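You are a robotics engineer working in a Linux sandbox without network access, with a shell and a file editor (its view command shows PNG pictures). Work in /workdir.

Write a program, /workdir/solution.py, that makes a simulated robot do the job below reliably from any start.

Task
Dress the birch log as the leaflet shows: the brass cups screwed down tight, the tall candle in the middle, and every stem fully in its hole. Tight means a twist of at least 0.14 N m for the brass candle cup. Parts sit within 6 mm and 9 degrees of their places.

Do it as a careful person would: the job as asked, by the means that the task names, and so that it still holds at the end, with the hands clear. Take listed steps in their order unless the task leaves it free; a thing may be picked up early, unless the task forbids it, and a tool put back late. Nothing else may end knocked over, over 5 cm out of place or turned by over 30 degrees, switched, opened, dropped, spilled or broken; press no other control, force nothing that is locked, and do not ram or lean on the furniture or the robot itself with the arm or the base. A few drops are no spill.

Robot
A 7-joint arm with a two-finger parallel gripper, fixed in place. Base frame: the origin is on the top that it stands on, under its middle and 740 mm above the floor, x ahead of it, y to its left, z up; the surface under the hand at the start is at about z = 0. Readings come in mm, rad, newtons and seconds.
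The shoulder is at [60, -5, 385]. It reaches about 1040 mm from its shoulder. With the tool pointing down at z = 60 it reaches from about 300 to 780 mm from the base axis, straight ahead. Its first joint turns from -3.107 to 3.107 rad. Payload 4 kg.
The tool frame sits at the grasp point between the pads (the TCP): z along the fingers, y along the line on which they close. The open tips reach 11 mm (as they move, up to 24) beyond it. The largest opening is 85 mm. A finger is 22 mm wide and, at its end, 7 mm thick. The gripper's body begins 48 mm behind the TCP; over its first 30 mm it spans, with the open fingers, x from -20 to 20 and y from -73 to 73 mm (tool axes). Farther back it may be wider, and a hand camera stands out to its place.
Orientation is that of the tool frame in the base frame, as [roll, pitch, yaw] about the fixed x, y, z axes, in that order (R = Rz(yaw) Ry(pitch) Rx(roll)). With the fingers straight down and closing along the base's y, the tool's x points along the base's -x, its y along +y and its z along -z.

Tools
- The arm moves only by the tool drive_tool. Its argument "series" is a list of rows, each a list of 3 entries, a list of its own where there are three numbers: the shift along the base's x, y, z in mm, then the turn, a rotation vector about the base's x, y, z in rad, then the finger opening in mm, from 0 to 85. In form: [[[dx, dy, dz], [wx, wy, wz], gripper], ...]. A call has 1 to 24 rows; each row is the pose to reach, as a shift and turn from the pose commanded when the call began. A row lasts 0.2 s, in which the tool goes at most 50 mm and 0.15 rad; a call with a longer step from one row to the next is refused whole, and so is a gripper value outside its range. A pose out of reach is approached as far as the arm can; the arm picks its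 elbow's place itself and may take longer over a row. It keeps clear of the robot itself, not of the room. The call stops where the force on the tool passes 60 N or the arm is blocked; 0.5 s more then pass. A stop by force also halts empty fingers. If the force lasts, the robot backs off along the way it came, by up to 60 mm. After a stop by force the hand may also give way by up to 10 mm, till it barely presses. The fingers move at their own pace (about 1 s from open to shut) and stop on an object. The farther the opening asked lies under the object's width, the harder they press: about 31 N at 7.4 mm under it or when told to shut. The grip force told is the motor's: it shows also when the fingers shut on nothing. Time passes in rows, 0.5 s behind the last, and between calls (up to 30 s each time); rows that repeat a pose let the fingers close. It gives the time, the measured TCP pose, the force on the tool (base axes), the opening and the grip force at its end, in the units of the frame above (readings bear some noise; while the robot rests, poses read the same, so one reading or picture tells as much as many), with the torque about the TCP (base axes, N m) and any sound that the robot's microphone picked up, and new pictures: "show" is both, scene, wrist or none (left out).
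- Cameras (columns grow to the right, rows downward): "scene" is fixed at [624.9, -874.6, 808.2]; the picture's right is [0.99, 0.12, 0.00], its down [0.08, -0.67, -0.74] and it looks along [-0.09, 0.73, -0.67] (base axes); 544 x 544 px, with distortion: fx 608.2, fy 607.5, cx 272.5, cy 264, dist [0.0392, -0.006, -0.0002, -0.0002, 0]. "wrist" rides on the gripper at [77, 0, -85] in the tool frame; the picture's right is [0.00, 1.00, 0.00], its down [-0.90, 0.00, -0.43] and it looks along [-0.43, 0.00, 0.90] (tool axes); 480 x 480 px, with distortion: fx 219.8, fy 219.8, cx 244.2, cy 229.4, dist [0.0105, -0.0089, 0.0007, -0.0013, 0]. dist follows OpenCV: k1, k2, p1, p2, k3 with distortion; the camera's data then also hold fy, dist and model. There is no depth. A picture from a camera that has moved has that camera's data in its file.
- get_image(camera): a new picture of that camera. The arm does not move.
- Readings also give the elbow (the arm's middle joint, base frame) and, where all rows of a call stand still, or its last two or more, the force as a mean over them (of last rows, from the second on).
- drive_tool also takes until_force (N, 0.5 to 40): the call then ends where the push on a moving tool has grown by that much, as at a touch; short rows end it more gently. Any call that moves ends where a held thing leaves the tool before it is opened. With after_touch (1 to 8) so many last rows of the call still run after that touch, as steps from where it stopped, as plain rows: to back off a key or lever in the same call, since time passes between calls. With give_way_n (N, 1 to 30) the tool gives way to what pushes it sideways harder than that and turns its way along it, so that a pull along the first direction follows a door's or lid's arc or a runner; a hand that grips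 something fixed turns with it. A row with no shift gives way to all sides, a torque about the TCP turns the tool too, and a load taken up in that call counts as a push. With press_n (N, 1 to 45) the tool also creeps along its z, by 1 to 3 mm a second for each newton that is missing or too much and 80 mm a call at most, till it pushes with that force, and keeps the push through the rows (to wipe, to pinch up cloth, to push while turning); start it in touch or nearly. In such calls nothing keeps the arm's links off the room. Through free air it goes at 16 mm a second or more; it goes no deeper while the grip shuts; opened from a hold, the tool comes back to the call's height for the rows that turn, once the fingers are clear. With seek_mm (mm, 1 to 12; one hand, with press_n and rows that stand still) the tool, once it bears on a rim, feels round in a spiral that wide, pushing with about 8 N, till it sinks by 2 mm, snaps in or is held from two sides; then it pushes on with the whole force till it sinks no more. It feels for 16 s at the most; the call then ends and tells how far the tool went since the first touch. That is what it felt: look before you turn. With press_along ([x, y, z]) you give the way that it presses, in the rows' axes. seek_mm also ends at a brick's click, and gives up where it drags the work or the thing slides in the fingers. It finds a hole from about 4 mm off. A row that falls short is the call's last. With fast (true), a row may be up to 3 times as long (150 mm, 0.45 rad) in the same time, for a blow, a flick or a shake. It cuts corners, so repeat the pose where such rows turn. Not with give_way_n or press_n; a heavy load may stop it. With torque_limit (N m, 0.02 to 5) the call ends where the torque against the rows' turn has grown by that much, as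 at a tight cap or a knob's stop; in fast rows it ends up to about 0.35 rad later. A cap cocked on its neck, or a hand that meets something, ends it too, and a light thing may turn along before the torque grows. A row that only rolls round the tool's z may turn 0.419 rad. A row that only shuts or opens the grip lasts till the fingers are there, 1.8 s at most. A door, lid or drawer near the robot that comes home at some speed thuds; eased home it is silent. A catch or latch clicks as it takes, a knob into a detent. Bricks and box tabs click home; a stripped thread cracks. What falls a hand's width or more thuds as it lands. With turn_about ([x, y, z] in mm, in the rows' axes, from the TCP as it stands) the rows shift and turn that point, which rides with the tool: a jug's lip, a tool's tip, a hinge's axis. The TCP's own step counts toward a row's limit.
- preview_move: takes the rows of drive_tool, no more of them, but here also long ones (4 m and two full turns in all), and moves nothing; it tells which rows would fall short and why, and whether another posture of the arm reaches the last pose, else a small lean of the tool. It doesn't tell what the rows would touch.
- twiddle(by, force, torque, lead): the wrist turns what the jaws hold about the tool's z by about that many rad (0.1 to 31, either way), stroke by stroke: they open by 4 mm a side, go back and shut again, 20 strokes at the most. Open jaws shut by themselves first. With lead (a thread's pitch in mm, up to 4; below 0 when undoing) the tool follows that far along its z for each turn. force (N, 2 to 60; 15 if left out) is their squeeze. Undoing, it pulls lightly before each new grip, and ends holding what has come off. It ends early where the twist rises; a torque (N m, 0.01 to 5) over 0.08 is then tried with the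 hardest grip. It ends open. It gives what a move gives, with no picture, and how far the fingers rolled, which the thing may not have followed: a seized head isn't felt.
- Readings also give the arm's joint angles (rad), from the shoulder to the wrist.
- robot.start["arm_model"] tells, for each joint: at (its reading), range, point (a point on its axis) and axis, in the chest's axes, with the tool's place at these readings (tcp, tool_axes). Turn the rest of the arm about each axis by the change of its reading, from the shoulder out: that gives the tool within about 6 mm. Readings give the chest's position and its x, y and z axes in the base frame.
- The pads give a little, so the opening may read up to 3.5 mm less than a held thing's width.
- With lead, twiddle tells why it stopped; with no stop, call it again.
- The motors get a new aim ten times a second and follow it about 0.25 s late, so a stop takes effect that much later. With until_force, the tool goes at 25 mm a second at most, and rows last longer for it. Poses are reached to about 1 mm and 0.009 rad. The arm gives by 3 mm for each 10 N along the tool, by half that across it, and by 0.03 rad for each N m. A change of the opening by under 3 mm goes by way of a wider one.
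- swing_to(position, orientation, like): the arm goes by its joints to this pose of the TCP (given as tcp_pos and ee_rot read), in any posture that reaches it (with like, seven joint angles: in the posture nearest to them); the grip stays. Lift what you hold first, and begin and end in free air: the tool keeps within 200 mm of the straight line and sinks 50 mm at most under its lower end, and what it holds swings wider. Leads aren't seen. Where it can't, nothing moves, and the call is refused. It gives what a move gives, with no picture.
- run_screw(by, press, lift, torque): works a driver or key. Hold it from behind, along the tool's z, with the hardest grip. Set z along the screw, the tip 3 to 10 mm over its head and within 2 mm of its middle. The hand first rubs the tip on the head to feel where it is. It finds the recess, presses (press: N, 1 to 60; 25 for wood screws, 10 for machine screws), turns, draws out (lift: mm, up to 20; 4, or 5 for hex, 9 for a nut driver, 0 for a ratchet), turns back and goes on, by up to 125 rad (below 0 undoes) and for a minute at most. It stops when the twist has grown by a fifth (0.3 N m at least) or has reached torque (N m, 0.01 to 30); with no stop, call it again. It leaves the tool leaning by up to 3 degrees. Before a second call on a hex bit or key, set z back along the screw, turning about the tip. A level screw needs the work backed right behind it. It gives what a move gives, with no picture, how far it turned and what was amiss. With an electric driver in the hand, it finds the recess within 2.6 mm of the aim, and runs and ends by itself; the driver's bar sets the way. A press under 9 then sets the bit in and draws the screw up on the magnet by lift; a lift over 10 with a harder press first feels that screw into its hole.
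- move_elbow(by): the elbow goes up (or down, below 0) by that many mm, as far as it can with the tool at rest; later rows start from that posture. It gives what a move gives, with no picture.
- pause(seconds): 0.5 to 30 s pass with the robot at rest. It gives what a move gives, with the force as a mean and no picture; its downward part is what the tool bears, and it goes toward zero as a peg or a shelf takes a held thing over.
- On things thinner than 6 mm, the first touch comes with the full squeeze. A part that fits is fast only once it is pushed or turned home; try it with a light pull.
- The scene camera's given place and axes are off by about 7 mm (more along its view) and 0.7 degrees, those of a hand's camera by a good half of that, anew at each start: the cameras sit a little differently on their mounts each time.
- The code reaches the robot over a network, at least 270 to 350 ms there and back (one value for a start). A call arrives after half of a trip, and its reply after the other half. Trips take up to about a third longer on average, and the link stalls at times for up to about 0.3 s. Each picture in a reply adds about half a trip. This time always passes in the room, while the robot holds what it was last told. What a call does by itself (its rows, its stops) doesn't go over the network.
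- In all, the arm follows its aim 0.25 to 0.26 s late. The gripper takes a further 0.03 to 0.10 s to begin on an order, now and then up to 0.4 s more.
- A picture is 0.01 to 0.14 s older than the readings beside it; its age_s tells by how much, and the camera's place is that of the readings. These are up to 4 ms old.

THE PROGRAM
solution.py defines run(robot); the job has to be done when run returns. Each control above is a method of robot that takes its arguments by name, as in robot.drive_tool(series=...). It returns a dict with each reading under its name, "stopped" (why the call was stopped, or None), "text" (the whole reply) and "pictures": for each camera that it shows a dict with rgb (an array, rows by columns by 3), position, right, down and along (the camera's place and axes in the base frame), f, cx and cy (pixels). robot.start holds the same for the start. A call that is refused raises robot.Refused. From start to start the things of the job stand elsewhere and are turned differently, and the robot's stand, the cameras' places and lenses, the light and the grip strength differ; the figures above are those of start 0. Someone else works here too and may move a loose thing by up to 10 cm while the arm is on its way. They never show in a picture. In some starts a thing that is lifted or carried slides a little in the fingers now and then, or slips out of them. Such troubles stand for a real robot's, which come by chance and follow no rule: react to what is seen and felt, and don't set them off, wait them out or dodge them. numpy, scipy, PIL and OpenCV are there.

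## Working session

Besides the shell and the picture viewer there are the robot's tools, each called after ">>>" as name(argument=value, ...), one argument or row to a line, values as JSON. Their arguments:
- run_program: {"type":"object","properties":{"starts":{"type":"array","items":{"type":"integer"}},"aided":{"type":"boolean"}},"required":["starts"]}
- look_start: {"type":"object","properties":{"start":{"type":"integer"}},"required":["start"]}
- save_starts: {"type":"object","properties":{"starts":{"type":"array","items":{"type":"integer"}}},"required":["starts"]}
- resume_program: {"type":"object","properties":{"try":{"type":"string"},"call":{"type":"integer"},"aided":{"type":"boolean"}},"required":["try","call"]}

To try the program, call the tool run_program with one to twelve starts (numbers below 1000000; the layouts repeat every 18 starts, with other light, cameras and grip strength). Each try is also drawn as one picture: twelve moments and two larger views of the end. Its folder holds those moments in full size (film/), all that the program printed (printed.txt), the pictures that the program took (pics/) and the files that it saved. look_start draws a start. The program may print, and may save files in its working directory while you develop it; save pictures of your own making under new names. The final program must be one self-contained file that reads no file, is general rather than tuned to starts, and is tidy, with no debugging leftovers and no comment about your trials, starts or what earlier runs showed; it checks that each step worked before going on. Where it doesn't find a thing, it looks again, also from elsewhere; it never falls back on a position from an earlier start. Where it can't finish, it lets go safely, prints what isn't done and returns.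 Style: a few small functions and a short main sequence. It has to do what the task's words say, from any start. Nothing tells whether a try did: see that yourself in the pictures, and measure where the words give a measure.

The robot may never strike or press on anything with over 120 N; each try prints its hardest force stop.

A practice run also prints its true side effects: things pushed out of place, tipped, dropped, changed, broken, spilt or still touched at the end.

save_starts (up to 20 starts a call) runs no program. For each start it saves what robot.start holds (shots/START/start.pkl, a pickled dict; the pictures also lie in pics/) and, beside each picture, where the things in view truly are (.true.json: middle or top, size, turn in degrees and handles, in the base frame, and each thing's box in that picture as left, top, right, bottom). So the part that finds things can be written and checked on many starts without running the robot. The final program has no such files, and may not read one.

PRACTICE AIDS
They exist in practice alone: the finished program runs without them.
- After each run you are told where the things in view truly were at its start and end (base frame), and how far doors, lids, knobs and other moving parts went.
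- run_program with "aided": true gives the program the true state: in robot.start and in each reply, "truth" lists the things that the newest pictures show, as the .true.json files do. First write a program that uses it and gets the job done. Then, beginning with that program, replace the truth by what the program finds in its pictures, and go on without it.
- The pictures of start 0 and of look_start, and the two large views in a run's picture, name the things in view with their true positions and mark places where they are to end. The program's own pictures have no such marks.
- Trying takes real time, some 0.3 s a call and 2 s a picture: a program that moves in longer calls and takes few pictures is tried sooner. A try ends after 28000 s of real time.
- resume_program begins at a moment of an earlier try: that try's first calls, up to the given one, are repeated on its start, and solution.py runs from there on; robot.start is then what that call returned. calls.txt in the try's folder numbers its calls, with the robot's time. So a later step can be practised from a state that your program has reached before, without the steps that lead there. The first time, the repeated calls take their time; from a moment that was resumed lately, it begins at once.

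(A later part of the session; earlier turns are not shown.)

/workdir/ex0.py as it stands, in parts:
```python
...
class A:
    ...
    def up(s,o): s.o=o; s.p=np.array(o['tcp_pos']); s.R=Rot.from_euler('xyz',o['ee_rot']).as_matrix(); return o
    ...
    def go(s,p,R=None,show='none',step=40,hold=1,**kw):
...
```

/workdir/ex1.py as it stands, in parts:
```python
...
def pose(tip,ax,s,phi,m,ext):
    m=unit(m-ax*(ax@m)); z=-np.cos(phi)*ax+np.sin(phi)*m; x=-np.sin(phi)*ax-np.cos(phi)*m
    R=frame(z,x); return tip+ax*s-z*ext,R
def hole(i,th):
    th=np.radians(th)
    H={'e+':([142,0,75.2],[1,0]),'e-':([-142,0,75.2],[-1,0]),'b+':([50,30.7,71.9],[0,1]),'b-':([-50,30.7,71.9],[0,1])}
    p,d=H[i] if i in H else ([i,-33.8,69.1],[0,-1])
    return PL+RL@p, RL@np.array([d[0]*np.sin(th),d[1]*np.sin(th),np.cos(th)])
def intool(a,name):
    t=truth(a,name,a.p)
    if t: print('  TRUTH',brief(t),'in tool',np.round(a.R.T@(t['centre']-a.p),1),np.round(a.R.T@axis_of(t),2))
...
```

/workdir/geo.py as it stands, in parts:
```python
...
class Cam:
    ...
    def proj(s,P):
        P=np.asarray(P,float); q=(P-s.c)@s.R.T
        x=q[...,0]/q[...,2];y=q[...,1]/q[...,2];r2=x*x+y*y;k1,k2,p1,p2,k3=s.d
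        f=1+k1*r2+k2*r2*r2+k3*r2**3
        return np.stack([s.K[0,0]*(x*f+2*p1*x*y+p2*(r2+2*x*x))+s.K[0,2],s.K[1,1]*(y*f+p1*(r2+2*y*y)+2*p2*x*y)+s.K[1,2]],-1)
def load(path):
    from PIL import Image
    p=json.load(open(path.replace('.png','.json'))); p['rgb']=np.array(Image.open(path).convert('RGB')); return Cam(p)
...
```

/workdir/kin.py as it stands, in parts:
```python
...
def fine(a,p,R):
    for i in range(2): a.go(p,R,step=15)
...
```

```bash
cd /workdir
cat ex0.py kin.py ex1.py > solution.py; cat >> solution.py <<'E'
def run(robot):
    import sys; sys.stdout=open('log.txt','w')
    a=A(robot); a.g=0; a.say=lambda *k:None; R=a.R.copy(); p0=a.p.copy()
    P,ax=hole('e+',40); side=np.cross(Z,ax); side/=np.linalg.norm(side); up=np.cross(ax,side); F=np.array([-ax,side,up])
    pm,R=pose(P,ax,80,np.radians(50),-Z,12); pm=pm+up*1.3
    def rep(tag):
        print(tag,'t',a.o['t'],'pos',np.round(F@(a.p-pm),1),'F',np.round(F@a.o['force'],1),'T',np.round(F@a.o['wrist_torque'],2),a.o['stopped'],'|',a.o['text'][:260].replace('\n',' / '),flush=True)
    for off in([0,0],[3,0],[0,3],[0,-3],[-3.5,-3.5]):
        print('off',off); fine(a,pm+ax*4+side*off[0]+up*off[1],R); rep('hover')
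        a.up(robot.drive_tool(series=[[[0,0,0],[0,0,0],0]]*12,press_n=12,press_along=list(-ax),seek_mm=6,show='wrist')); rep('seek'); intool(a,'pine sprig')
        if off==[0,0]: print(a.o['text']); print([k for k in a.o])
        a.go(a.p+ax*(F@(a.p-pm)+4)[0],step=8)
    sys.stdout.flush()
E
```

```text
(no output)
```

>>> resume_program(
  try="006_start0",
  call=35,
  aided=true,
)

```text
start 0: the program ran to its end; ended at 272 s after 20 calls; force stops 0; side effects: log pine is still touched; picture: runs/009_start0/film.png
truly, at the start (base frame, mm): birch log middle [411.0, 23.0, 43.0], turned -45.0 degrees; short candle middle [311.0, 278.0, 53.0], turned -27.0 degrees; tall candle middle [262.0, 303.0, 73.0], turned -27.0 degrees; short candle middle [360.0, 252.0, 53.0], turned -27.0 degrees; pine cone middle [389.0, -121.0, 22.0], turned -133.0 degrees; berry sprig middle [617.0, -411.0, 13.0], turned -66.0 degrees; pine cone middle [588.0, -46.0, 22.0], turned 168.0 degrees; white rose middle [785.0, -402.0, 15.0], turned -65.0 degrees; pine sprig middle [523.0, -332.0, 24.0], turned 110.0 degrees; berry sprig middle [563.0, 38.0, 13.0], turned -86.0 degrees; pine sprig middle [646.0, -48.0, 29.0], turned -167.0 degrees; pine sprig middle [265.0, -197.0, 24.0], turned -41.0 degrees; pine sprig middle [788.0, -148.0, 24.0], turned 61.0 degrees; brass candle cup middle [322.0, -73.0, 17.0], turned 141.0 degrees; brass candle cup middle [168.0, 257.0, 17.0], turned -88.0 degrees; brass candle cup middle [227.0, 377.0, 17.0], turned -111.0 degrees
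truly, at the end (base frame, mm): birch log middle [398.0, 29.0, 43.0], turned -46.0 degrees; short candle middle [311.0, 278.0, 53.0], turned -27.0 degrees; tall candle middle [262.0, 303.0, 73.0], turned -27.0 degrees; short candle middle [360.0, 252.0, 53.0], turned -27.0 degrees; pine cone middle [387.0, -123.0, 22.0], turned -133.0 degrees; berry sprig middle [617.0, -411.0, 13.0], turned -66.0 degrees; pine cone middle [588.0, -46.0, 22.0], turned 168.0 degrees; white rose middle [785.0, -402.0, 15.0], turned -65.0 degrees; pine sprig middle [523.0, -332.0, 24.0], turned 110.0 degrees; berry sprig middle [563.0, 38.0, 13.0], turned -86.0 degrees; pine sprig middle [646.0, -48.0, 29.0], turned -167.0 degrees; pine sprig middle [535.0, -103.0, 136.0], turned 46.0 degrees; pine sprig middle [788.0, -148.0, 24.0], turned 61.0 degrees; brass candle cup middle [460.0, -34.0, 93.0], turned -71.0 degrees; brass candle cup middle [168.0, 257.0, 17.0], turned -88.0 degrees; brass candle cup middle [227.0, 377.0, 17.0], turned -111.0 degrees
```

```bash
cd /workdir; cat runs/009_start0/log.txt | cut -c1-600; ls runs/009_start0/pics
```

```text
off [0, 0]
hover t 184.8 pos [-4.6  0.2  0.7] F [-0.9  0.3 -0.5] T [-0.02  0.02  0.02] None | t: 184.8 / tcp_pos: [548.6, -112.3, 153.1] / ee_rot: [-3.141, 0.182, 2.365] / force: [0.9, -0.5, 0.4] / wrist_torque: [0.01, 0.02, 0.03] / finger_gap: 46.3 / gripper_force: 30.3 / joint angles: [-0.148, 0.688, 0.024, 1.813, 0.185, 0.499, 2.375] / elbow: [321.0, -44.5, 712.0] / 
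seek t 204.0 pos [30.6 -3.   3.1] F [-6.  -0.8  0.7] T [ 0.03 -0.08 -0.04] None | t: 204.0 / tcp_pos: [528.9, -97.4, 127.7] / ee_rot: [3.126, 0.199, 2.356] / force: [1.8, -2.9, 5.1] / mean force: [2.47, -3.16, 5.98] / wrist_torque: [-0.05, -0.07, -0.05] / finger_gap: 46.3 / gripper_force: 30.0 / joint angles: [-0.11, 0.703, 0.042, 1.929, 0.234, 0.351, 2.28
  TRUTH ('pine sprig', [523.0, -91.0, 101.0], 45.0, 40) in tool [13.8 -0.  24.5] [-0.78  0.01 -0.62]
t: 204.0
tcp_pos: [528.9, -97.4, 127.7]
ee_rot: [3.126, 0.199, 2.356]
force: [1.8, -2.9, 5.1]
mean force: [2.47, -3.16, 5.98]
wrist_torque: [-0.05, -0.07, -0.05]
finger_gap: 46.3
gripper_force: 30.0
joint angles: [-0.11, 0.703, 0.042, 1.929, 0.234, 0.351, 2.283]
elbow: [332.6, -32.6, 703.4]
joints allow a turn about the tool's z of: [6.283, -1.571]
the tool went since the first touch: [-4.9, 0.5, -0.5]
chest position: [0.1, -0.0, 384.8]
chest axes: [[1.0, 0.0, 0.0001], [0.0, 1.0, 0.0], [-0.0001, 0.0, 1.0]]
['stopped', 'text', 't', 'tcp_pos', 'ee_rot', 'force', 'mean force', 'wrist_torque', 'finger_gap', 'gripper_force', 'joint angles', 'elbow', "joints allow a turn about the tool's z of", 'the tool went since the first touch', 'chest position', 'chest axes', 'truth', 'pictures']
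off [3, 0]
hover t 208.7 pos [-3.8  2.5  1. ] F [-0.4 -0.1  0.3] T [ 0.   -0.   -0.04] None | t: 208.7 / tcp_pos: [549.7, -110.2, 152.7] / ee_rot: [3.14, 0.173, 2.359] / force: [0.0, -0.1, 0.5] / wrist_torque: [0.02, -0.02, -0.03] / finger_gap: 46.3 / gripper_force: 30.4 / joint angles: [-0.175, 0.693, -0.016, 1.805, 0.22, 0.513, 2.339] / elbow: [324.7, -50.6, 707.2] / 
seek t 217.9 pos [18.9  2.6  9.9] F [-0.7  0.6  1.2] T [-0.02  0.06  0.02] stopped in row 12: it sank and bears again, or is held from two sides; the commanded pose is now the measured one | t: 217.9 / tcp_pos: [534.5, -95.0, 141.0] / ee_rot: [-3.138, 0.032, 2.367] / force: [0.1, 0.8, 1.3] / mean force: [2.87, -2.84, 7.86] / wrist_torque: [0.04, 0.05, 0.03] / finger_gap: 46.3 / gripper_force: 30.0 / joint angles: [-0.265, 0.74, -0.12, 1.737, 0.168, 0.651, 2.41] / e
  TRUTH ('pine sprig', [525.0, -86.0, 117.0], 46.0, 50) in tool [13.8 -0.1 23.6] [-0.79  0.   -0.62]
off [0, 3]
hover t 222.3 pos [-2.6 -0.3  2.4] F [-0.2  0.3  0.5] T [-0.03 -0.01 -0.02] None | t: 222.3 / tcp_pos: [546.4, -110.9, 152.7] / ee_rot: [3.14, 0.175, 2.365] / force: [0.0, 0.4, 0.5] / wrist_torque: [0.01, -0.03, 0.01] / finger_gap: 46.3 / gripper_force: 30.0 / joint angles: [-0.188, 0.688, -0.033, 1.819, 0.25, 0.504, 2.318] / elbow: [319.5, -56.2, 710.4] / jo
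seek t 242.9 pos [35.8 -3.2  7.2] F [-7.  -0.4 -1.6] T [ 0.03 -0.24 -0.02] None | t: 242.9 / tcp_pos: [524.2, -93.0, 126.3] / ee_rot: [3.13, 0.193, 2.351] / force: [3.8, -4.3, 4.3] / mean force: [2.07, -3.01, 5.74] / wrist_torque: [-0.17, -0.17, -0.04] / finger_gap: 46.3 / gripper_force: 30.0 / joint angles: [-0.127, 0.703, 0.005, 1.939, 0.305, 0.354, 2.20
  TRUTH ('pine sprig', [517.0, -86.0, 101.0], 45.0, 42) in tool [14.7 -0.5 22.9] [-0.8   0.01 -0.6 ]
off [0, -3]
hover t 247.6 pos [-4.5 -0.  -2.4] F [-0.3  0.1 -1. ] T [0.02 0.   0.  ] None | t: 247.6 / tcp_pos: [550.1, -114.1, 151.0] / ee_rot: [3.141, 0.172, 2.363] / force: [0.7, -0.6, -0.4] / wrist_torque: [-0.01, 0.01, -0.01] / finger_gap: 46.3 / gripper_force: 30.0 / joint angles: [-0.216, 0.7, -0.068, 1.799, 0.291, 0.518, 2.285] / elbow: [324.0, -65.1, 705.5]
seek t 256.4 pos [18.8 -6.1 -2.7] F [-0.3  0.1  0.7] T [-0.03 -0.06 -0.03] stopped in row 12: it sank and bears again, or is held from two sides; the commanded pose is now the measured one | t: 256.4 / tcp_pos: [535.3, -108.0, 133.0] / ee_rot: [3.131, 0.197, 2.354] / force: [-0.2, 0.3, 0.7] / mean force: [1.24, -2.03, 6.07] / wrist_torque: [-0.01, -0.07, 0.0] / finger_gap: 46.3 / gripper_force: 30.2 / joint angles: [-0.18, 0.705, -0.031, 1.89, 0.332, 0.4, 2.218] / 
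  TRUTH ('pine sprig', [527.0, -100.0, 110.0], 46.0, 48) in tool [15.8 -0.5 20.3] [-0.86  0.02 -0.51]
off [-3.5, -3.5]
hover t 260.6 pos [-3.6 -3.7 -4.2] F [ 0.1 -0.4 -0.4] T [ 0.02 -0.02  0.01] None | t: 260.6 / tcp_pos: [548.1, -117.3, 149.2] / ee_rot: [3.14, 0.176, 2.365] / force: [-0.1, -0.4, -0.3] / wrist_torque: [-0.03, 0.0, -0.01] / finger_gap: 46.3 / gripper_force: 29.8 / joint angles: [-0.234, 0.702, -0.084, 1.808, 0.314, 0.508, 2.272] / elbow: [321.1, -68.3, 706.7
seek t 269.2 pos [46.4 -3.  -2.2] F [-0.9 -0.  -0.3] T [ 0.    0.02 -0.03] stopped in row 12: it sank and bears again, or is held from two sides; the commanded pose is now the measured one | t: 269.2 / tcp_pos: [524.6, -93.1, 112.2] / ee_rot: [-3.14, 0.035, 2.358] / force: [0.6, -0.6, 0.5] / mean force: [2.34, -2.28, 5.14] / wrist_torque: [0.03, 0.0, -0.02] / finger_gap: 46.3 / gripper_force: 29.6 / joint angles: [-0.298, 0.787, -0.171, 1.787, 0.269, 0.564, 2.309
  TRUTH ('pine sprig', [512.0, -81.0, 97.0], 46.0, 71) in tool [18.  -0.3 14.6] [-0.96  0.01 -0.29]
052_wrist.json
052_wrist.png
057_wrist.json
057_wrist.png
062_wrist.json
062_wrist.png
067_wrist.json
067_wrist.png
072_wrist.json
072_wrist.png
```

```bash
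cd /workdir
cat geo.py mont.py tt.py; ls runs/007_start3/pics | head -30; python3 mont.py v/a.png 4 1 runs/007_start3/pics/*_wrist.png
```

```text
import numpy as np, cv2, json, pickle
from scipy.spatial.transform import Rotation as Rot
class Cam:
    def __init__(s,p):
        s.rgb=p.get('rgb'); s.c=np.array(p['position'],float)
        R=np.array([p['right'],p['down'],p['along']],float)
        u,_,vt=np.linalg.svd(R); s.R=u@vt
        s.K=np.array([[p['f'],0,p['cx']],[0,p.get('fy',p['f']),p['cy']],[0,0,1]],float); s.d=np.array(p.get('dist',np.zeros(5)),float)
    def ray(s,uv):
        uv=np.asarray(uv,float); n=cv2.undistortPoints(uv.reshape(-1,1,2),s.K,s.d).reshape(-1,2)
        r=np.c_[n,np.ones(len(n))]@s.R; r/=np.linalg.norm(r,axis=1,keepdims=True)
        return r.reshape(uv.shape[:-1]+(3,))
    def plane(s,uv,z=0):
        r=s.ray(uv); return s.c+r*((z-s.c[2])/r[...,2:3])
    def proj(s,P):
        P=np.asarray(P,float); q=(P-s.c)@s.R.T
        x=q[...,0]/q[...,2];y=q[...,1]/q[...,2];r2=x*x+y*y;k1,k2,p1,p2,k3=s.d
        f=1+k1*r2+k2*r2*r2+k3*r2**3
        return np.stack([s.K[0,0]*(x*f+2*p1*x*y+p2*(r2+2*x*x))+s.K[0,2],s.K[1,1]*(y*f+p1*(r2+2*y*y)+2*p2*x*y)+s.K[1,2]],-1)
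def load(path):
    from PIL import Image
    p=json.load(open(path.replace('.png','.json'))); p['rgb']=np.array(Image.open(path).convert('RGB')); return Cam(p)
def corr(c,x):
    import copy; d=copy.copy(c); d.c=c.c+x[:3]@c.R; d.R=Rot.from_rotvec(x[3:6]).as_matrix().T@c.R; return d
def axis_of(t):
    y=np.radians(t['yaw']-90);k=np.radians(t['tilt']); return np.array([np.cos(y)*np.sin(k),np.sin(y)*np.sin(k),np.cos(k)])
import sys
from PIL import Image, ImageDraw
def mont(files,out,cols=3,scale=1.0,labels=None):
    ims=[Image.open(f).convert('RGB') for f in files]
    w=int(max(i.size[0] for i in ims)*scale);h=int(max(i.size[1] for i in ims)*scale)
    rows=(len(ims)+cols-1)//cols
    M=Image.new('RGB',(w*cols,h*rows))
    for k,i in enumerate(ims):
        i=i.resize((int(i.size[0]*scale),int(i.size[1]*scale)),Image.LANCZOS)
        ImageDraw.Draw(i).text((3,3),labels[k] if labels else files[k][-28:],fill=(255,0,0))
        M.paste(i,((k%cols)*w,(k//cols)*h))
    M.save(out)
if __name__=='__main__':
    mont(sys.argv[4:],sys.argv[1],int(sys.argv[2]),float(sys.argv[3]))
import json,pickle,numpy as np
for s in range(18):
    T={}
    for c in('scene','wrist'):
        for t in json.load(open(f'shots/{s}/pics/000_{c}.true.json'))['things']:
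            T[(t['name'],tuple(t['centre']))]=t
    d=pickle.load(open(f'shots/{s}/start.pkl','rb'))
    print('==',s,'tcp',d['tcp_pos'],d['ee_rot'],'chest',d['chest position'],'cam',d['pictures']['scene']['position'])
    sh={'birch log':'LOG','brass candle cup':'cup','short candle':'sc','tall candle':'TC','pine cone':'cone','berry sprig':'ber','white rose':'rose','pine sprig':'pine'}
    print('  '+'; '.join(f"{sh.get(t['name'],t['name'])} {int(t['centre'][0])},{int(t['centre'][1])},{int(t['centre'][2])} r{int(np.hypot(*t['centre'][:2]))}"+(f" y{int(t['yaw'])} t{t['tilt']}" if 'cand' not in t['name'] else '') for k,t in sorted(T.items())))
000_scene.json
000_scene.png
000_wrist.json
000_wrist.png
004_wrist.json
004_wrist.png
005_wrist.json
005_wrist.png
006_wrist.json
006_wrist.png
008_wrist.json
008_wrist.png
009_wrist.json
009_wrist.png
011_wrist.json
011_wrist.png
012_wrist.json
012_wrist.png
014_wrist.json
014_wrist.png
015_wrist.json
015_wrist.png
016_wrist.json
016_wrist.png
```

View /workdir/v/a.png

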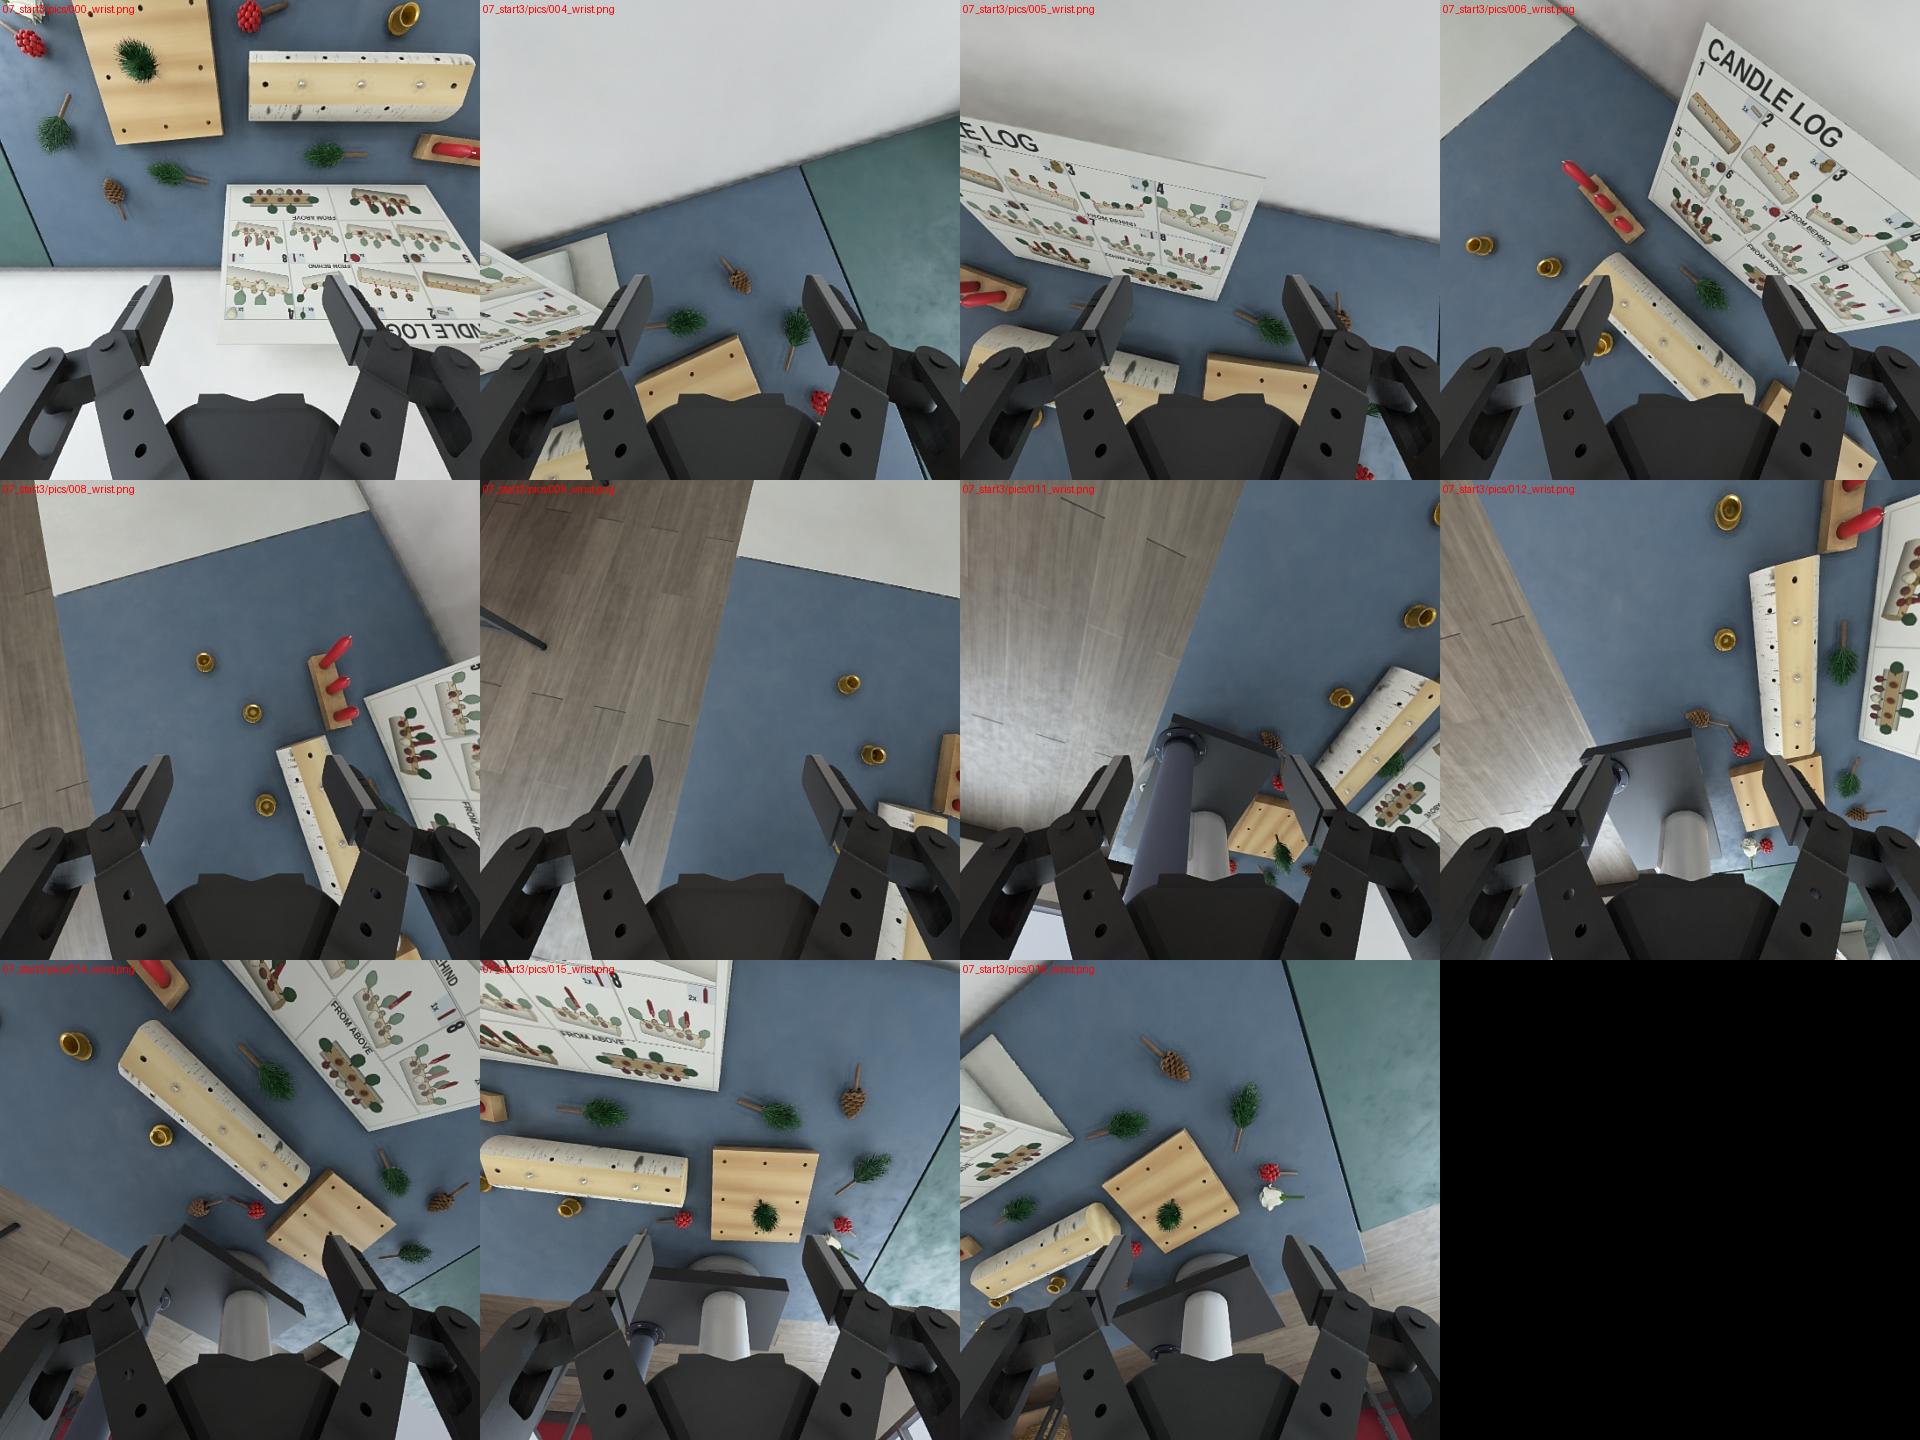

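```bash
cd /workdir; python3 - <<'E'
from PIL import Image, ImageDraw
M=Image.new('RGB',(544*4,330*5))
for s in range(18):
    im=Image.open(f'shots/{s}/pics/000_scene.png').convert('RGB').crop((0,90,544,420)); ImageDraw.Draw(im).text((3,3),str(s),fill=(255,0,0)); M.paste(im,((s%4)*544,(s//4)*330))
M.save('v/a.png')
E
python3 - <<'E'
import json,pickle,numpy as np
sh={'birch log':'LOG','brass candle cup':'cup','short candle':'sc','tall candle':'TC','pine cone':'cone','berry sprig':'ber','white rose':'rose','pine sprig':'pine'}
for s in range(18):
    T={}
    for c in('scene','wrist'):
        for t in json.load(open(f'/workdir/shots/{s}/pics/000_{c}.true.json'))['things']:
            T[(t['name'],tuple(t['centre']))]=t
    odd=[]
    for t in T.values():
        n=sh.get(t['name'],t['name']); z=t['centre'][2]; r=np.hypot(*t['centre'][:2])
        nz={'cone':22,'pine':24,'ber':13,'rose':15,'cup':17}.get(n)
        if nz and (abs(z-nz)>2 or r<260 or r>800): odd.append(f"{n} r{int(r)} z{int(z)} t{t['tilt']}")
        if n=='LOG': L=t
        if n=='TC' and (r<300 or r>650): odd.append(f'TC r{int(r)}')
    print(s,len(T),'log r%d az%d yaw%d'%(np.hypot(*L['centre'][:2]),np.degrees(np.arctan2(L['centre'][1],L['centre'][0])),L['yaw']),'|','; '.join(odd))
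E
```

```text
0 16 log r411 az3 yaw-45 | rose r881 z15 t72; pine r647 z29 t99; pine r801 z24 t89
1 16 log r466 az42 yaw-3 | TC r299; cone r860 z22 t108; rose r850 z15 t72
2 16 log r380 az12 yaw-39 | ber r597 z51 t0; rose r565 z51 t0; ber r812 z13 t77; cup r242 z17 t0
3 16 log r414 az41 yaw-90 | TC r708; cone r251 z22 t108; ber r244 z13 t77; rose r310 z39 t123; pine r290 z70 t1
4 16 log r486 az50 yaw-90 | TC r804; rose r221 z42 t63; pine r212 z30 t101; cup r820 z17 t0
5 16 log r375 az8 yaw-48 | ber r248 z14 t77; rose r565 z51 t0; pine r630 z70 t1; ber r861 z13 t77; pine r675 z30 t99
6 16 log r453 az34 yaw-1 | pine r631 z30 t100; pine r869 z24 t89; pine r841 z24 t89; cup r211 z17 t0
7 16 log r390 az34 yaw-6 | TC r277; cone r943 z22 t108; ber r839 z14 t77; ber r813 z13 t77; pine r601 z70 t2
8 16 log r414 az48 yaw0 | ber r846 z13 t77; cone r653 z16 t80; rose r892 z15 t72; pine r576 z31 t101
9 16 log r526 az36 yaw0 | ber r786 z51 t0; pine r988 z23 t89; pine r901 z24 t89
10 16 log r442 az-1 yaw-45 | rose r607 z51 t0; ber r851 z13 t77; pine r766 z30 t100
11 16 log r335 az-13 yaw46 | TC r299; ber r820 z13 t77; pine r914 z24 t89; ber r722 z55 t104; pine r896 z24 t89
12 16 log r471 az32 yaw-2 | cone r675 z54 t108; ber r885 z13 t77; cone r816 z22 t108; pine r890 z31 t101
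13 16 log r363 az26 yaw-25 | ber r257 z14 t77; rose r438 z51 t2; pine r249 z24 t89; pine r606 z29 t97; pine r635 z55 t89; cup r198 z17 t0
14 16 log r438 az6 yaw-45 | pine r519 z27 t96; pine r844 z24 t89; pine r858 z24 t89
15 16 log r344 az23 yaw-46 | pine r544 z70 t1; ber r565 z55 t104; cup r155 z17 t0
16 16 log r472 az16 yaw93 | ber r794 z34 t129; cone r755 z48 t80; rose r958 z15 t72; pine r765 z70 t1; pine r904 z24 t89; cup r257 z17 t0
17 16 log r449 az-1 yaw-45 | rose r868 z39 t123; pine r682 z69 t3; pine r919 z24 t89; pine r922 z24 t89
```

View /workdir/v/a.png

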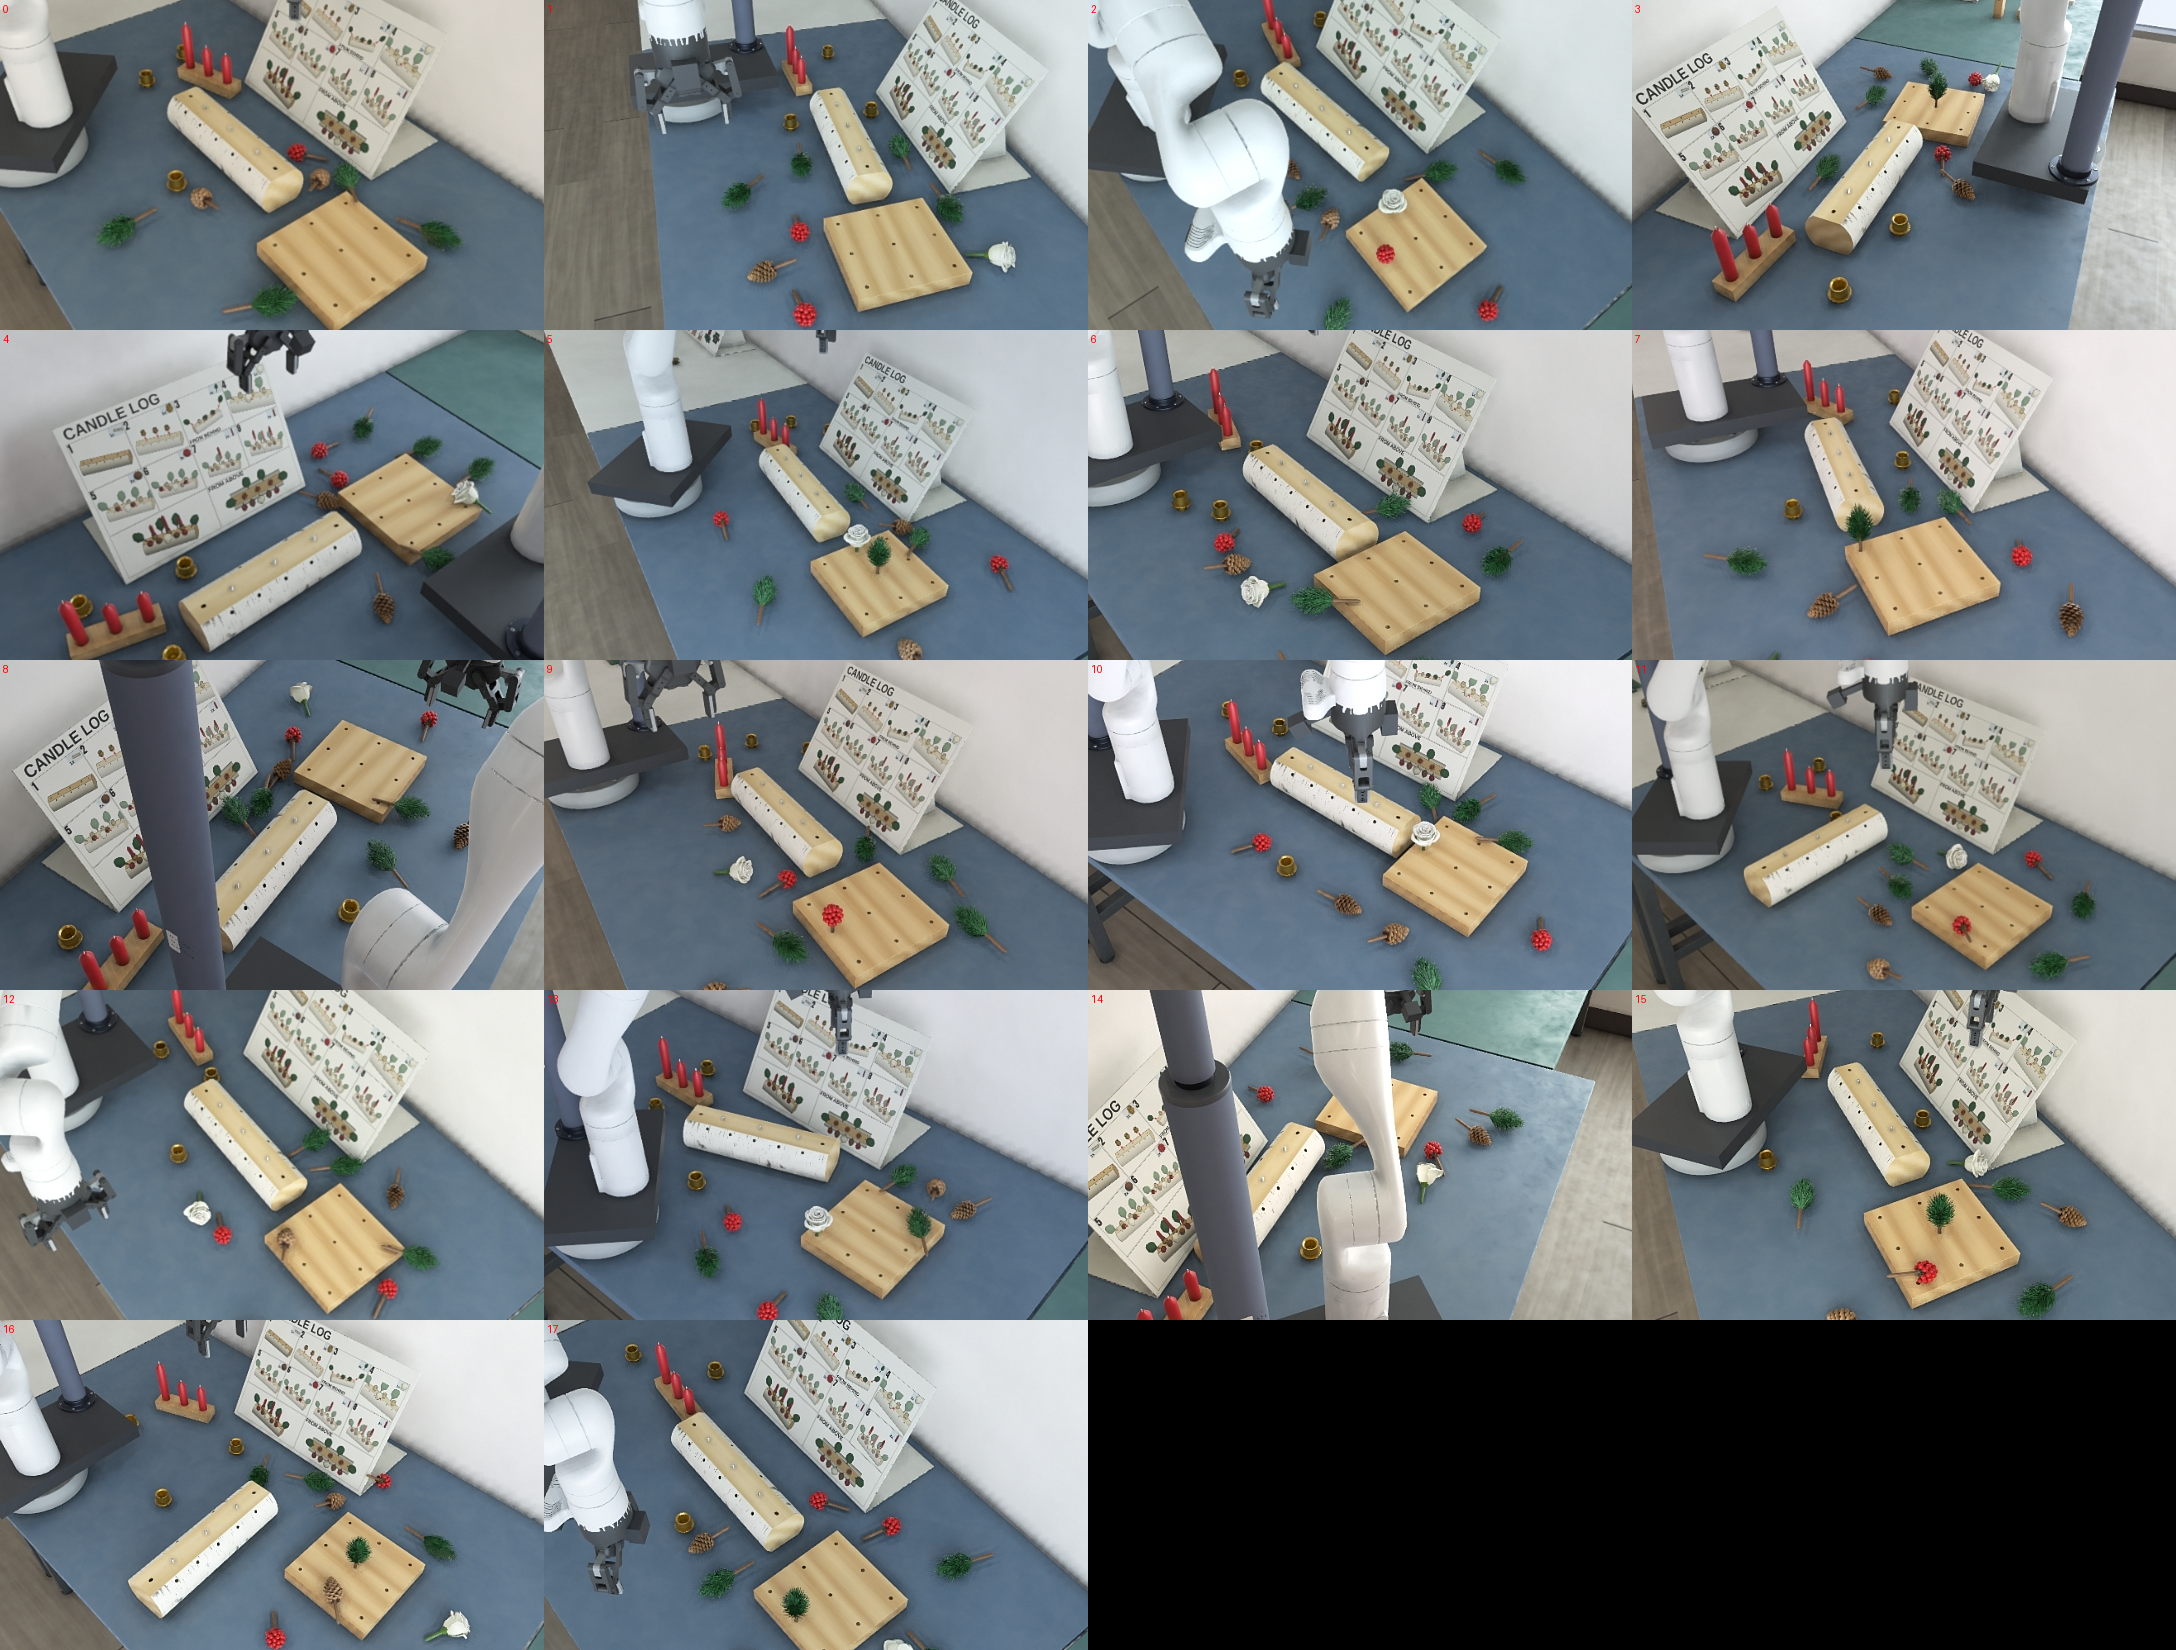

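```bash
cd /workdir; cat ba.py | head -50; python3 - <<'E'
import json,pickle,numpy as np
for s in range(18):
    T={}
    for c in('scene','wrist'):
        for t in json.load(open(f'/workdir/shots/{s}/pics/000_{c}.true.json'))['things']:
            T[(t['name'],tuple(t['centre']))]=t
    az=[np.degrees(np.arctan2(t['centre'][1],t['centre'][0])) for t in T.values()]
    far=[np.degrees(np.arctan2(t['centre'][1],t['centre'][0])) for t in T.values() if np.hypot(*t['centre'][:2])>600]
    near=[(t['name'][:5],t['centre'][:2]) for t in T.values() if np.hypot(*t['centre'][:2])<260]
    print(s,int(min(az)),int(max(az)),'far',(int(min(far)),int(max(far))) if far else '',near)
d=json.load(open('/workdir/shots/0/pics/000_scene.true.json')); print([ (k,str(v)[:300]) for k,v in d.items()])
E
ls runs/007_start3; cat runs/007_start3/pics/004_wrist.json
```

```text
from geo import *
import glob
from scipy.optimize import least_squares
from scipy import ndimage as ni
files=[f for f in sorted(glob.glob('runs/004_start0/pics/*wrist.png')+glob.glob('runs/003_start0/pics/*wrist.png'))]
cams=[load(f) for f in files]
Rl=Rot.from_euler('z',-45,degrees=True).as_matrix(); L=np.array([411,23,0.])
H=np.array([[x,-32,78] for x in(-110,-55,0,55,110)]+[[x,28,82] for x in(-50,50)]+[[x,0,85] for x in(-142,142)],float)
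N=np.array([[0,-.7,.7]]*5+[[0,.5,.85]]*2+[[0,0,1]]*2)
def blobs(c):
    g=c.rgb.astype(float).mean(2); bg=ni.grey_closing(g,size=(25,25)); d=(g<0.55*bg)&(bg>130)
    lab,n=ni.label(d); out=[]
    for i,sl in enumerate(ni.find_objects(lab)):
        m=lab==i+1; A=m.sum()
        if 12<A<500:
            yy,xx=np.nonzero(m); C=np.cov([xx,yy])+np.eye(2)/12
            if A/(4*np.pi*np.sqrt(np.linalg.det(C)))>.93: out.append((xx.mean(),yy.mean(),A))
    return np.array(out).reshape(-1,3)
B=[blobs(c) for c in cams]
def corr(c,x):
    import copy; d=copy.copy(c); d.c=c.c+x[:3]@c.R; d.R=Rot.from_rotvec(x[3:6]).as_matrix().T@c.R; d.K=c.K.copy()
    if len(x)>6: d.K[0,0]*=1+x[6]; d.K[1,1]*=1+x[6]
    return d
x=np.zeros(7)
for tol in(9,3,1.5):
    obs=[]
    for i,c in enumerate(cams):
        d=corr(c,x)
        for j in range(9):
            P=L+Rl@H[j]; v=d.c-P; dist=np.linalg.norm(v)
            if (Rl@N[j])@v/dist<.5 or dist>330 or (P-d.c)@d.R[2]<50 or not len(B[i]): continue
            e=np.linalg.norm(B[i][:,:2]-d.proj(P),axis=1); k=e.argmin()
            if e[k]*dist/220<tol: obs.append((i,j,B[i][k,:2],B[i][k,2]))
    def res(z):
        cs={i:corr(cams[i],z[:7]) for i in {o[0] for o in obs}}; h=z[7:].reshape(9,3)
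        return np.concatenate([cs[i].proj(L+Rl@h[j])-uv for i,j,uv,_ in obs])
    r=least_squares(res,np.r_[x,H.ravel()],loss='soft_l1',f_scale=.4); x=r.x[:7]; H=r.x[7:].reshape(9,3)
    print(len(obs),'rms',np.sqrt((r.fun**2).mean()),np.round(x,4))
print(np.round(H,2)); print(np.round(np.sqrt(np.diag(np.linalg.inv(r.jac.T@r.jac)))[:7]*.3,4))
for j in range(9):
    ds=[]
    for i,jj,uv,A in obs:
        if jj==j:
            c=corr(cams[i],x);P=L+Rl@H[j];v=c.c-P;dist=np.linalg.norm(v);z=(P-c.c)@c.R[2]
            ds.append(2*np.sqrt(A*z**3/dist/219.8**2/((Rl@N[j])@v/dist/np.linalg.norm(N[j]))/np.pi))
    print(j,len(ds),np.round(np.median(ds),2))
np.save('x0.npy',x)
0 -36 58 far (-33, -4) []
1 7 105 far (7, 37) []
2 -38 62 far (-20, 1) [('brass', [150.0, 190.0])]
3 -51 74 far (49, 74) [('pine ', [153.0, 200.0]), ('berry', [207.0, 131.0])]
4 -25 63 far (48, 63) [('white', [216.0, -50.0]), ('pine ', [177.0, 117.0])]
5 -36 71 far (-26, 0) [('berry', [227.0, -102.0])]
6 0 102 far (0, 39) [('brass', [198.0, 74.0])]
7 -4 101 far (-3, 36) []
8 5 108 far (16, 41) []
9 0 85 far (0, 36) []
10 -40 60 far (-40, -2) []
11 -40 60 far (-40, -5) []
12 1 90 far (1, 37) []
13 -37 76 far (-12, 2) [('berry', [256.0, -31.0]), ('pine ', [211.0, -133.0]), ('brass', [185.0, 72.0])]
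14 -44 58 far (-44, -2) []
15 -34 82 far (-23, 3) [('brass', [151.0, -36.0])]
16 8 88 far (8, 41) [('brass', [13.0, 257.0])]
17 -37 66 far (-37, -2) []
[('time_s', '0.0'), ('things', "[{'name': 'birch log', 'centre': [411.0, 23.0, 43.0], 'size': [330.0, 96.0, 85.0], 'yaw': -45.0, 'tilt': 0, 'foot_top_z': [0.0, 85.0], 'box': [167, 176, 303, 303]}, {'name': 'short candle', 'centre': [311.0, 278.0, 53.0], 'size': [21.0, 21.0, 90.0], 'yaw': -27.0, 'tilt': 0, 'foot_top_z': [8.0, 98.0]")]
calls.txt
film
film.png
log.pkl
pics
printed.txt
solution.py
{"position": [520.2, -147.5, 452.1], "right": [-0.3081, -0.9513, 0.001], "down": [-0.9379, 0.3036, -0.1682], "along": [0.1597, -0.0527, -0.9858], "f": 219.8, "cx": 244.2, "cy": 229.4, "fy": 219.8, "dist": [0.0105, -0.0089, 0.0007, -0.0013, 0], "model": "radial", "age_s": 0.029}
```

```bash
cd /workdir; cat > cs2.py <<'E'
from geo import *
import glob
def feat(c): 
    c=np.array(c,float); return '%5.2f %5.2f %3d'%(np.log((c[0]+6)/(c[1]+6)),np.log((c[2]+6)/(c[1]+6)),c.max())
for s in range(18):
    fs=sorted(glob.glob(f'runs/007_start{s}/pics/*wrist.png')) or [f'shots/{s}/pics/000_wrist.png']
    L=[t for t in json.load(open(f'shots/{s}/pics/000_scene.true.json'))['things'] if t['name']=='birch log'][0]
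    R=Rot.from_euler('z',L['yaw'],degrees=True).as_matrix(); c0=np.array(L['centre'])*[1,1,0]
    top=[];bark=[];tab=[];per=[]
    for f in fs:
        c=load(f); im=c.rgb.astype(float)
        def samp(P):
            P=c0+np.array(P)@R.T; uv=c.proj(P); ok=((P-c.c)@c.R[2]>50)&(uv[:,0]>0)&(uv[:,0]<479)&(uv[:,1]>0)&(uv[:,1]<255); uv=uv[ok].astype(int); return im[uv[:,1],uv[:,0]]
        a=samp([[x,y,75] for x in range(-130,130,7) for y in(-12,12)]); top+=list(a)
        bark+=list(samp([[x,y,65] for x in range(-130,130,7) for y in(-38,38)]))
        p=im[:255].reshape(-1,3); m=np.log((p[:,2]+6)/(p[:,0]+6))>.2; tab+=list(p[m][::50])
        if len(a)>10: per.append(int(np.median(a.max(1))))
    print(s,'top',feat(np.median(top,0)) if top else None,'| bark',feat(np.percentile(bark,70,axis=0)) if bark else None,'| table',feat(np.median(tab,0)),per)
E
python3 cs2.py
```

```text
0 top  0.06 -0.20 226 | bark  0.03 -0.09 213 | table -0.18  0.12 126 [212, 234, 226, 227]
1 top  0.06 -0.21 237 | bark -0.01 -0.03 244 | table -0.19  0.11 146 [235, 221, 248, 240]
2 top  0.08 -0.26 199 | bark -0.00 -0.05 206 | table -0.19  0.09 112 [198, 205, 185, 203]
3 top  0.09 -0.26 205 | bark  0.03 -0.05 189 | table -0.18  0.13 111 [206, 185, 211, 172, 208]
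4 top  0.07 -0.21 205 | bark  0.01 -0.04 204 | table -0.19  0.14 129 [214, 232, 227, 202, 184, 204]
5 top  0.06 -0.20 227 | bark -0.01 -0.05 206 | table -0.19  0.12 131 [242, 231, 209, 225]
6 top  0.10 -0.20 210 | bark  0.03 -0.04 219 | table -0.14  0.12 116 [204, 215, 212, 202, 206]
7 top  0.07 -0.21 255 | bark  0.00 -0.04 244 | table -0.17  0.11 138 [255, 255, 255, 236, 223]
8 top  0.09 -0.22 213 | bark  0.03 -0.04 209 | table -0.19  0.11 122 [192, 223, 208, 218]
9 top  0.08 -0.21 225 | bark -0.00 -0.02 239 | table -0.17  0.13 145 [225]
10 top  0.06 -0.21 201 | bark -0.02 -0.01 212 | table -0.19  0.15 129 [201]
11 top  0.05 -0.21 205 | bark -0.03  0.01 239 | table -0.19  0.13 137 [205]
12 top None | bark None | table -0.17  0.12 142 []
13 top  0.06 -0.21 176 | bark -0.02 -0.00 199 | table -0.19  0.15 116 [176]
14 top  0.09 -0.24 196 | bark  0.01 -0.04 208 | table -0.17  0.11 123 [196]
15 top  0.12 -0.26 221 | bark  0.04 -0.11 192 | table -0.14  0.10 102 [221]
16 top  0.04 -0.15 218 | bark -0.00 -0.05 190 | table -0.18  0.15 121 [218]
17 top  0.09 -0.26 209 | bark  0.01 -0.03 231 | table -0.18  0.14 142 []
```

```bash
cd /workdir; cat > cm.py <<'E'
import numpy as np, cv2, sys
from PIL import Image
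def ramp(x, low, high): return np.clip((x - low) / (high - low), 0, 1)
def colour_maps(rgb):
    rgb = cv2.GaussianBlur(rgb.astype(np.float32), (0, 0), 0.6)
    r, b = (np.log((rgb[..., k] + 6) / (rgb[..., 1] + 6)) for k in (0, 2))
    light = rgb.max(2)
    red = ramp(r, 0.55, 0.85)
    brass = ramp(-b - r, 0.1, 0.3) * ramp(-b, 0.4, 0.55) * ramp(r, 0.0, 0.1)
    plain = (1 - red) * (1 - brass)
    return {
        'red': red, 'brass': brass,
        'green': ramp(-r, 0.08, 0.22) * ramp(-b, 0.08, 0.22),
        'brown': ramp(r, 0.1, 0.2) * ramp(-b, 0.05, 0.2) * ramp(-light, -175, -135) * plain,
        'wood': ramp(r - b, 0.13, 0.22) * ramp(light, 110, 140) * ramp(r, -0.05, 0) * plain,
        'white': ramp(light, 80, 115) * ramp(r - b, -0.14, -0.04) * ramp(b - r, -0.26, -0.16),
        'table': ramp(b - r, 0.1, 0.2) * ramp(b, 0, 0.04) * ramp(light, 35, 50)}
COL={'red':(255,0,0),'brass':(255,255,0),'green':(0,255,0),'brown':(255,0,255),'wood':(200,140,60),'white':(255,255,255),'table':(0,0,160)}
def show(rgb,cm=colour_maps):
    m=cm(rgb); o=sum(m[k][...,None]*np.array(c) for k,c in COL.items() if k in m); return np.clip(o,0,255).astype(np.uint8)
if __name__=='__main__':
    ims=[np.array(Image.open(f).convert('RGB'))[:400] for f in sys.argv[1:]]
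    Image.fromarray(np.vstack([np.hstack(ims),np.hstack([show(i) for i in ims])])).save('v/a.png')
E
ls runs/006_start0/pics runs/007_start7/pics | tr '\n' ' '; python3 cm.py runs/006_start0/pics/047_wrist.png runs/006_start0/pics/069_wrist.png runs/007_start7/pics/015_wrist.png runs/007_start2/pics/015_wrist.png
```

```text
runs/006_start0/pics: 027_wrist.json 027_wrist.png 029_scene.json 029_scene.png 037_wrist.json 037_wrist.png 038_wrist.json 038_wrist.png 040_wrist.json 040_wrist.png 047_scene.json 047_scene.png 047_wrist.json 047_wrist.png 049_scene.json 049_scene.png 049_wrist.json 049_wrist.png 050_wrist.json 050_wrist.png 051_wrist.json 051_wrist.png 052_scene.json 052_scene.png 060_wrist.json 060_wrist.png 061_wrist.json 061_wrist.png 062_wrist.json 062_wrist.png 069_scene.json 069_scene.png 069_wrist.json 069_wrist.png 071_scene.json 071_scene.png 071_wrist.json 071_wrist.png 072_wrist.json 072_wrist.png 073_wrist.json 073_wrist.png  runs/007_start7/pics: 000_scene.json 000_scene.png 000_wrist.json 000_wrist.png 004_wrist.json 004_wrist.png 005_wrist.json 005_wrist.png 006_wrist.json 006_wrist.png 008_wrist.json 008_wrist.png 009_wrist.json 009_wrist.png 011_wrist.json 011_wrist.png 012_wrist.json 012_wrist.png 013_wrist.json 013_wrist.png 015_wrist.json 015_wrist.png 016_wrist.json 016_wrist.png Traceback (most recent call last):
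  File "/workdir/cm.py", line 22, in <module>
    ims=[np.array(Image.open(f).convert('RGB'))[:400] for f in sys.argv[1:]]
                  ~~~~~~~~~~^^^
    fp = builtins.open(filename, "rb")
FileNotFoundError: [Errno 2] No such file or directory: 'runs/007_start2/pics/015_wrist.png'
```

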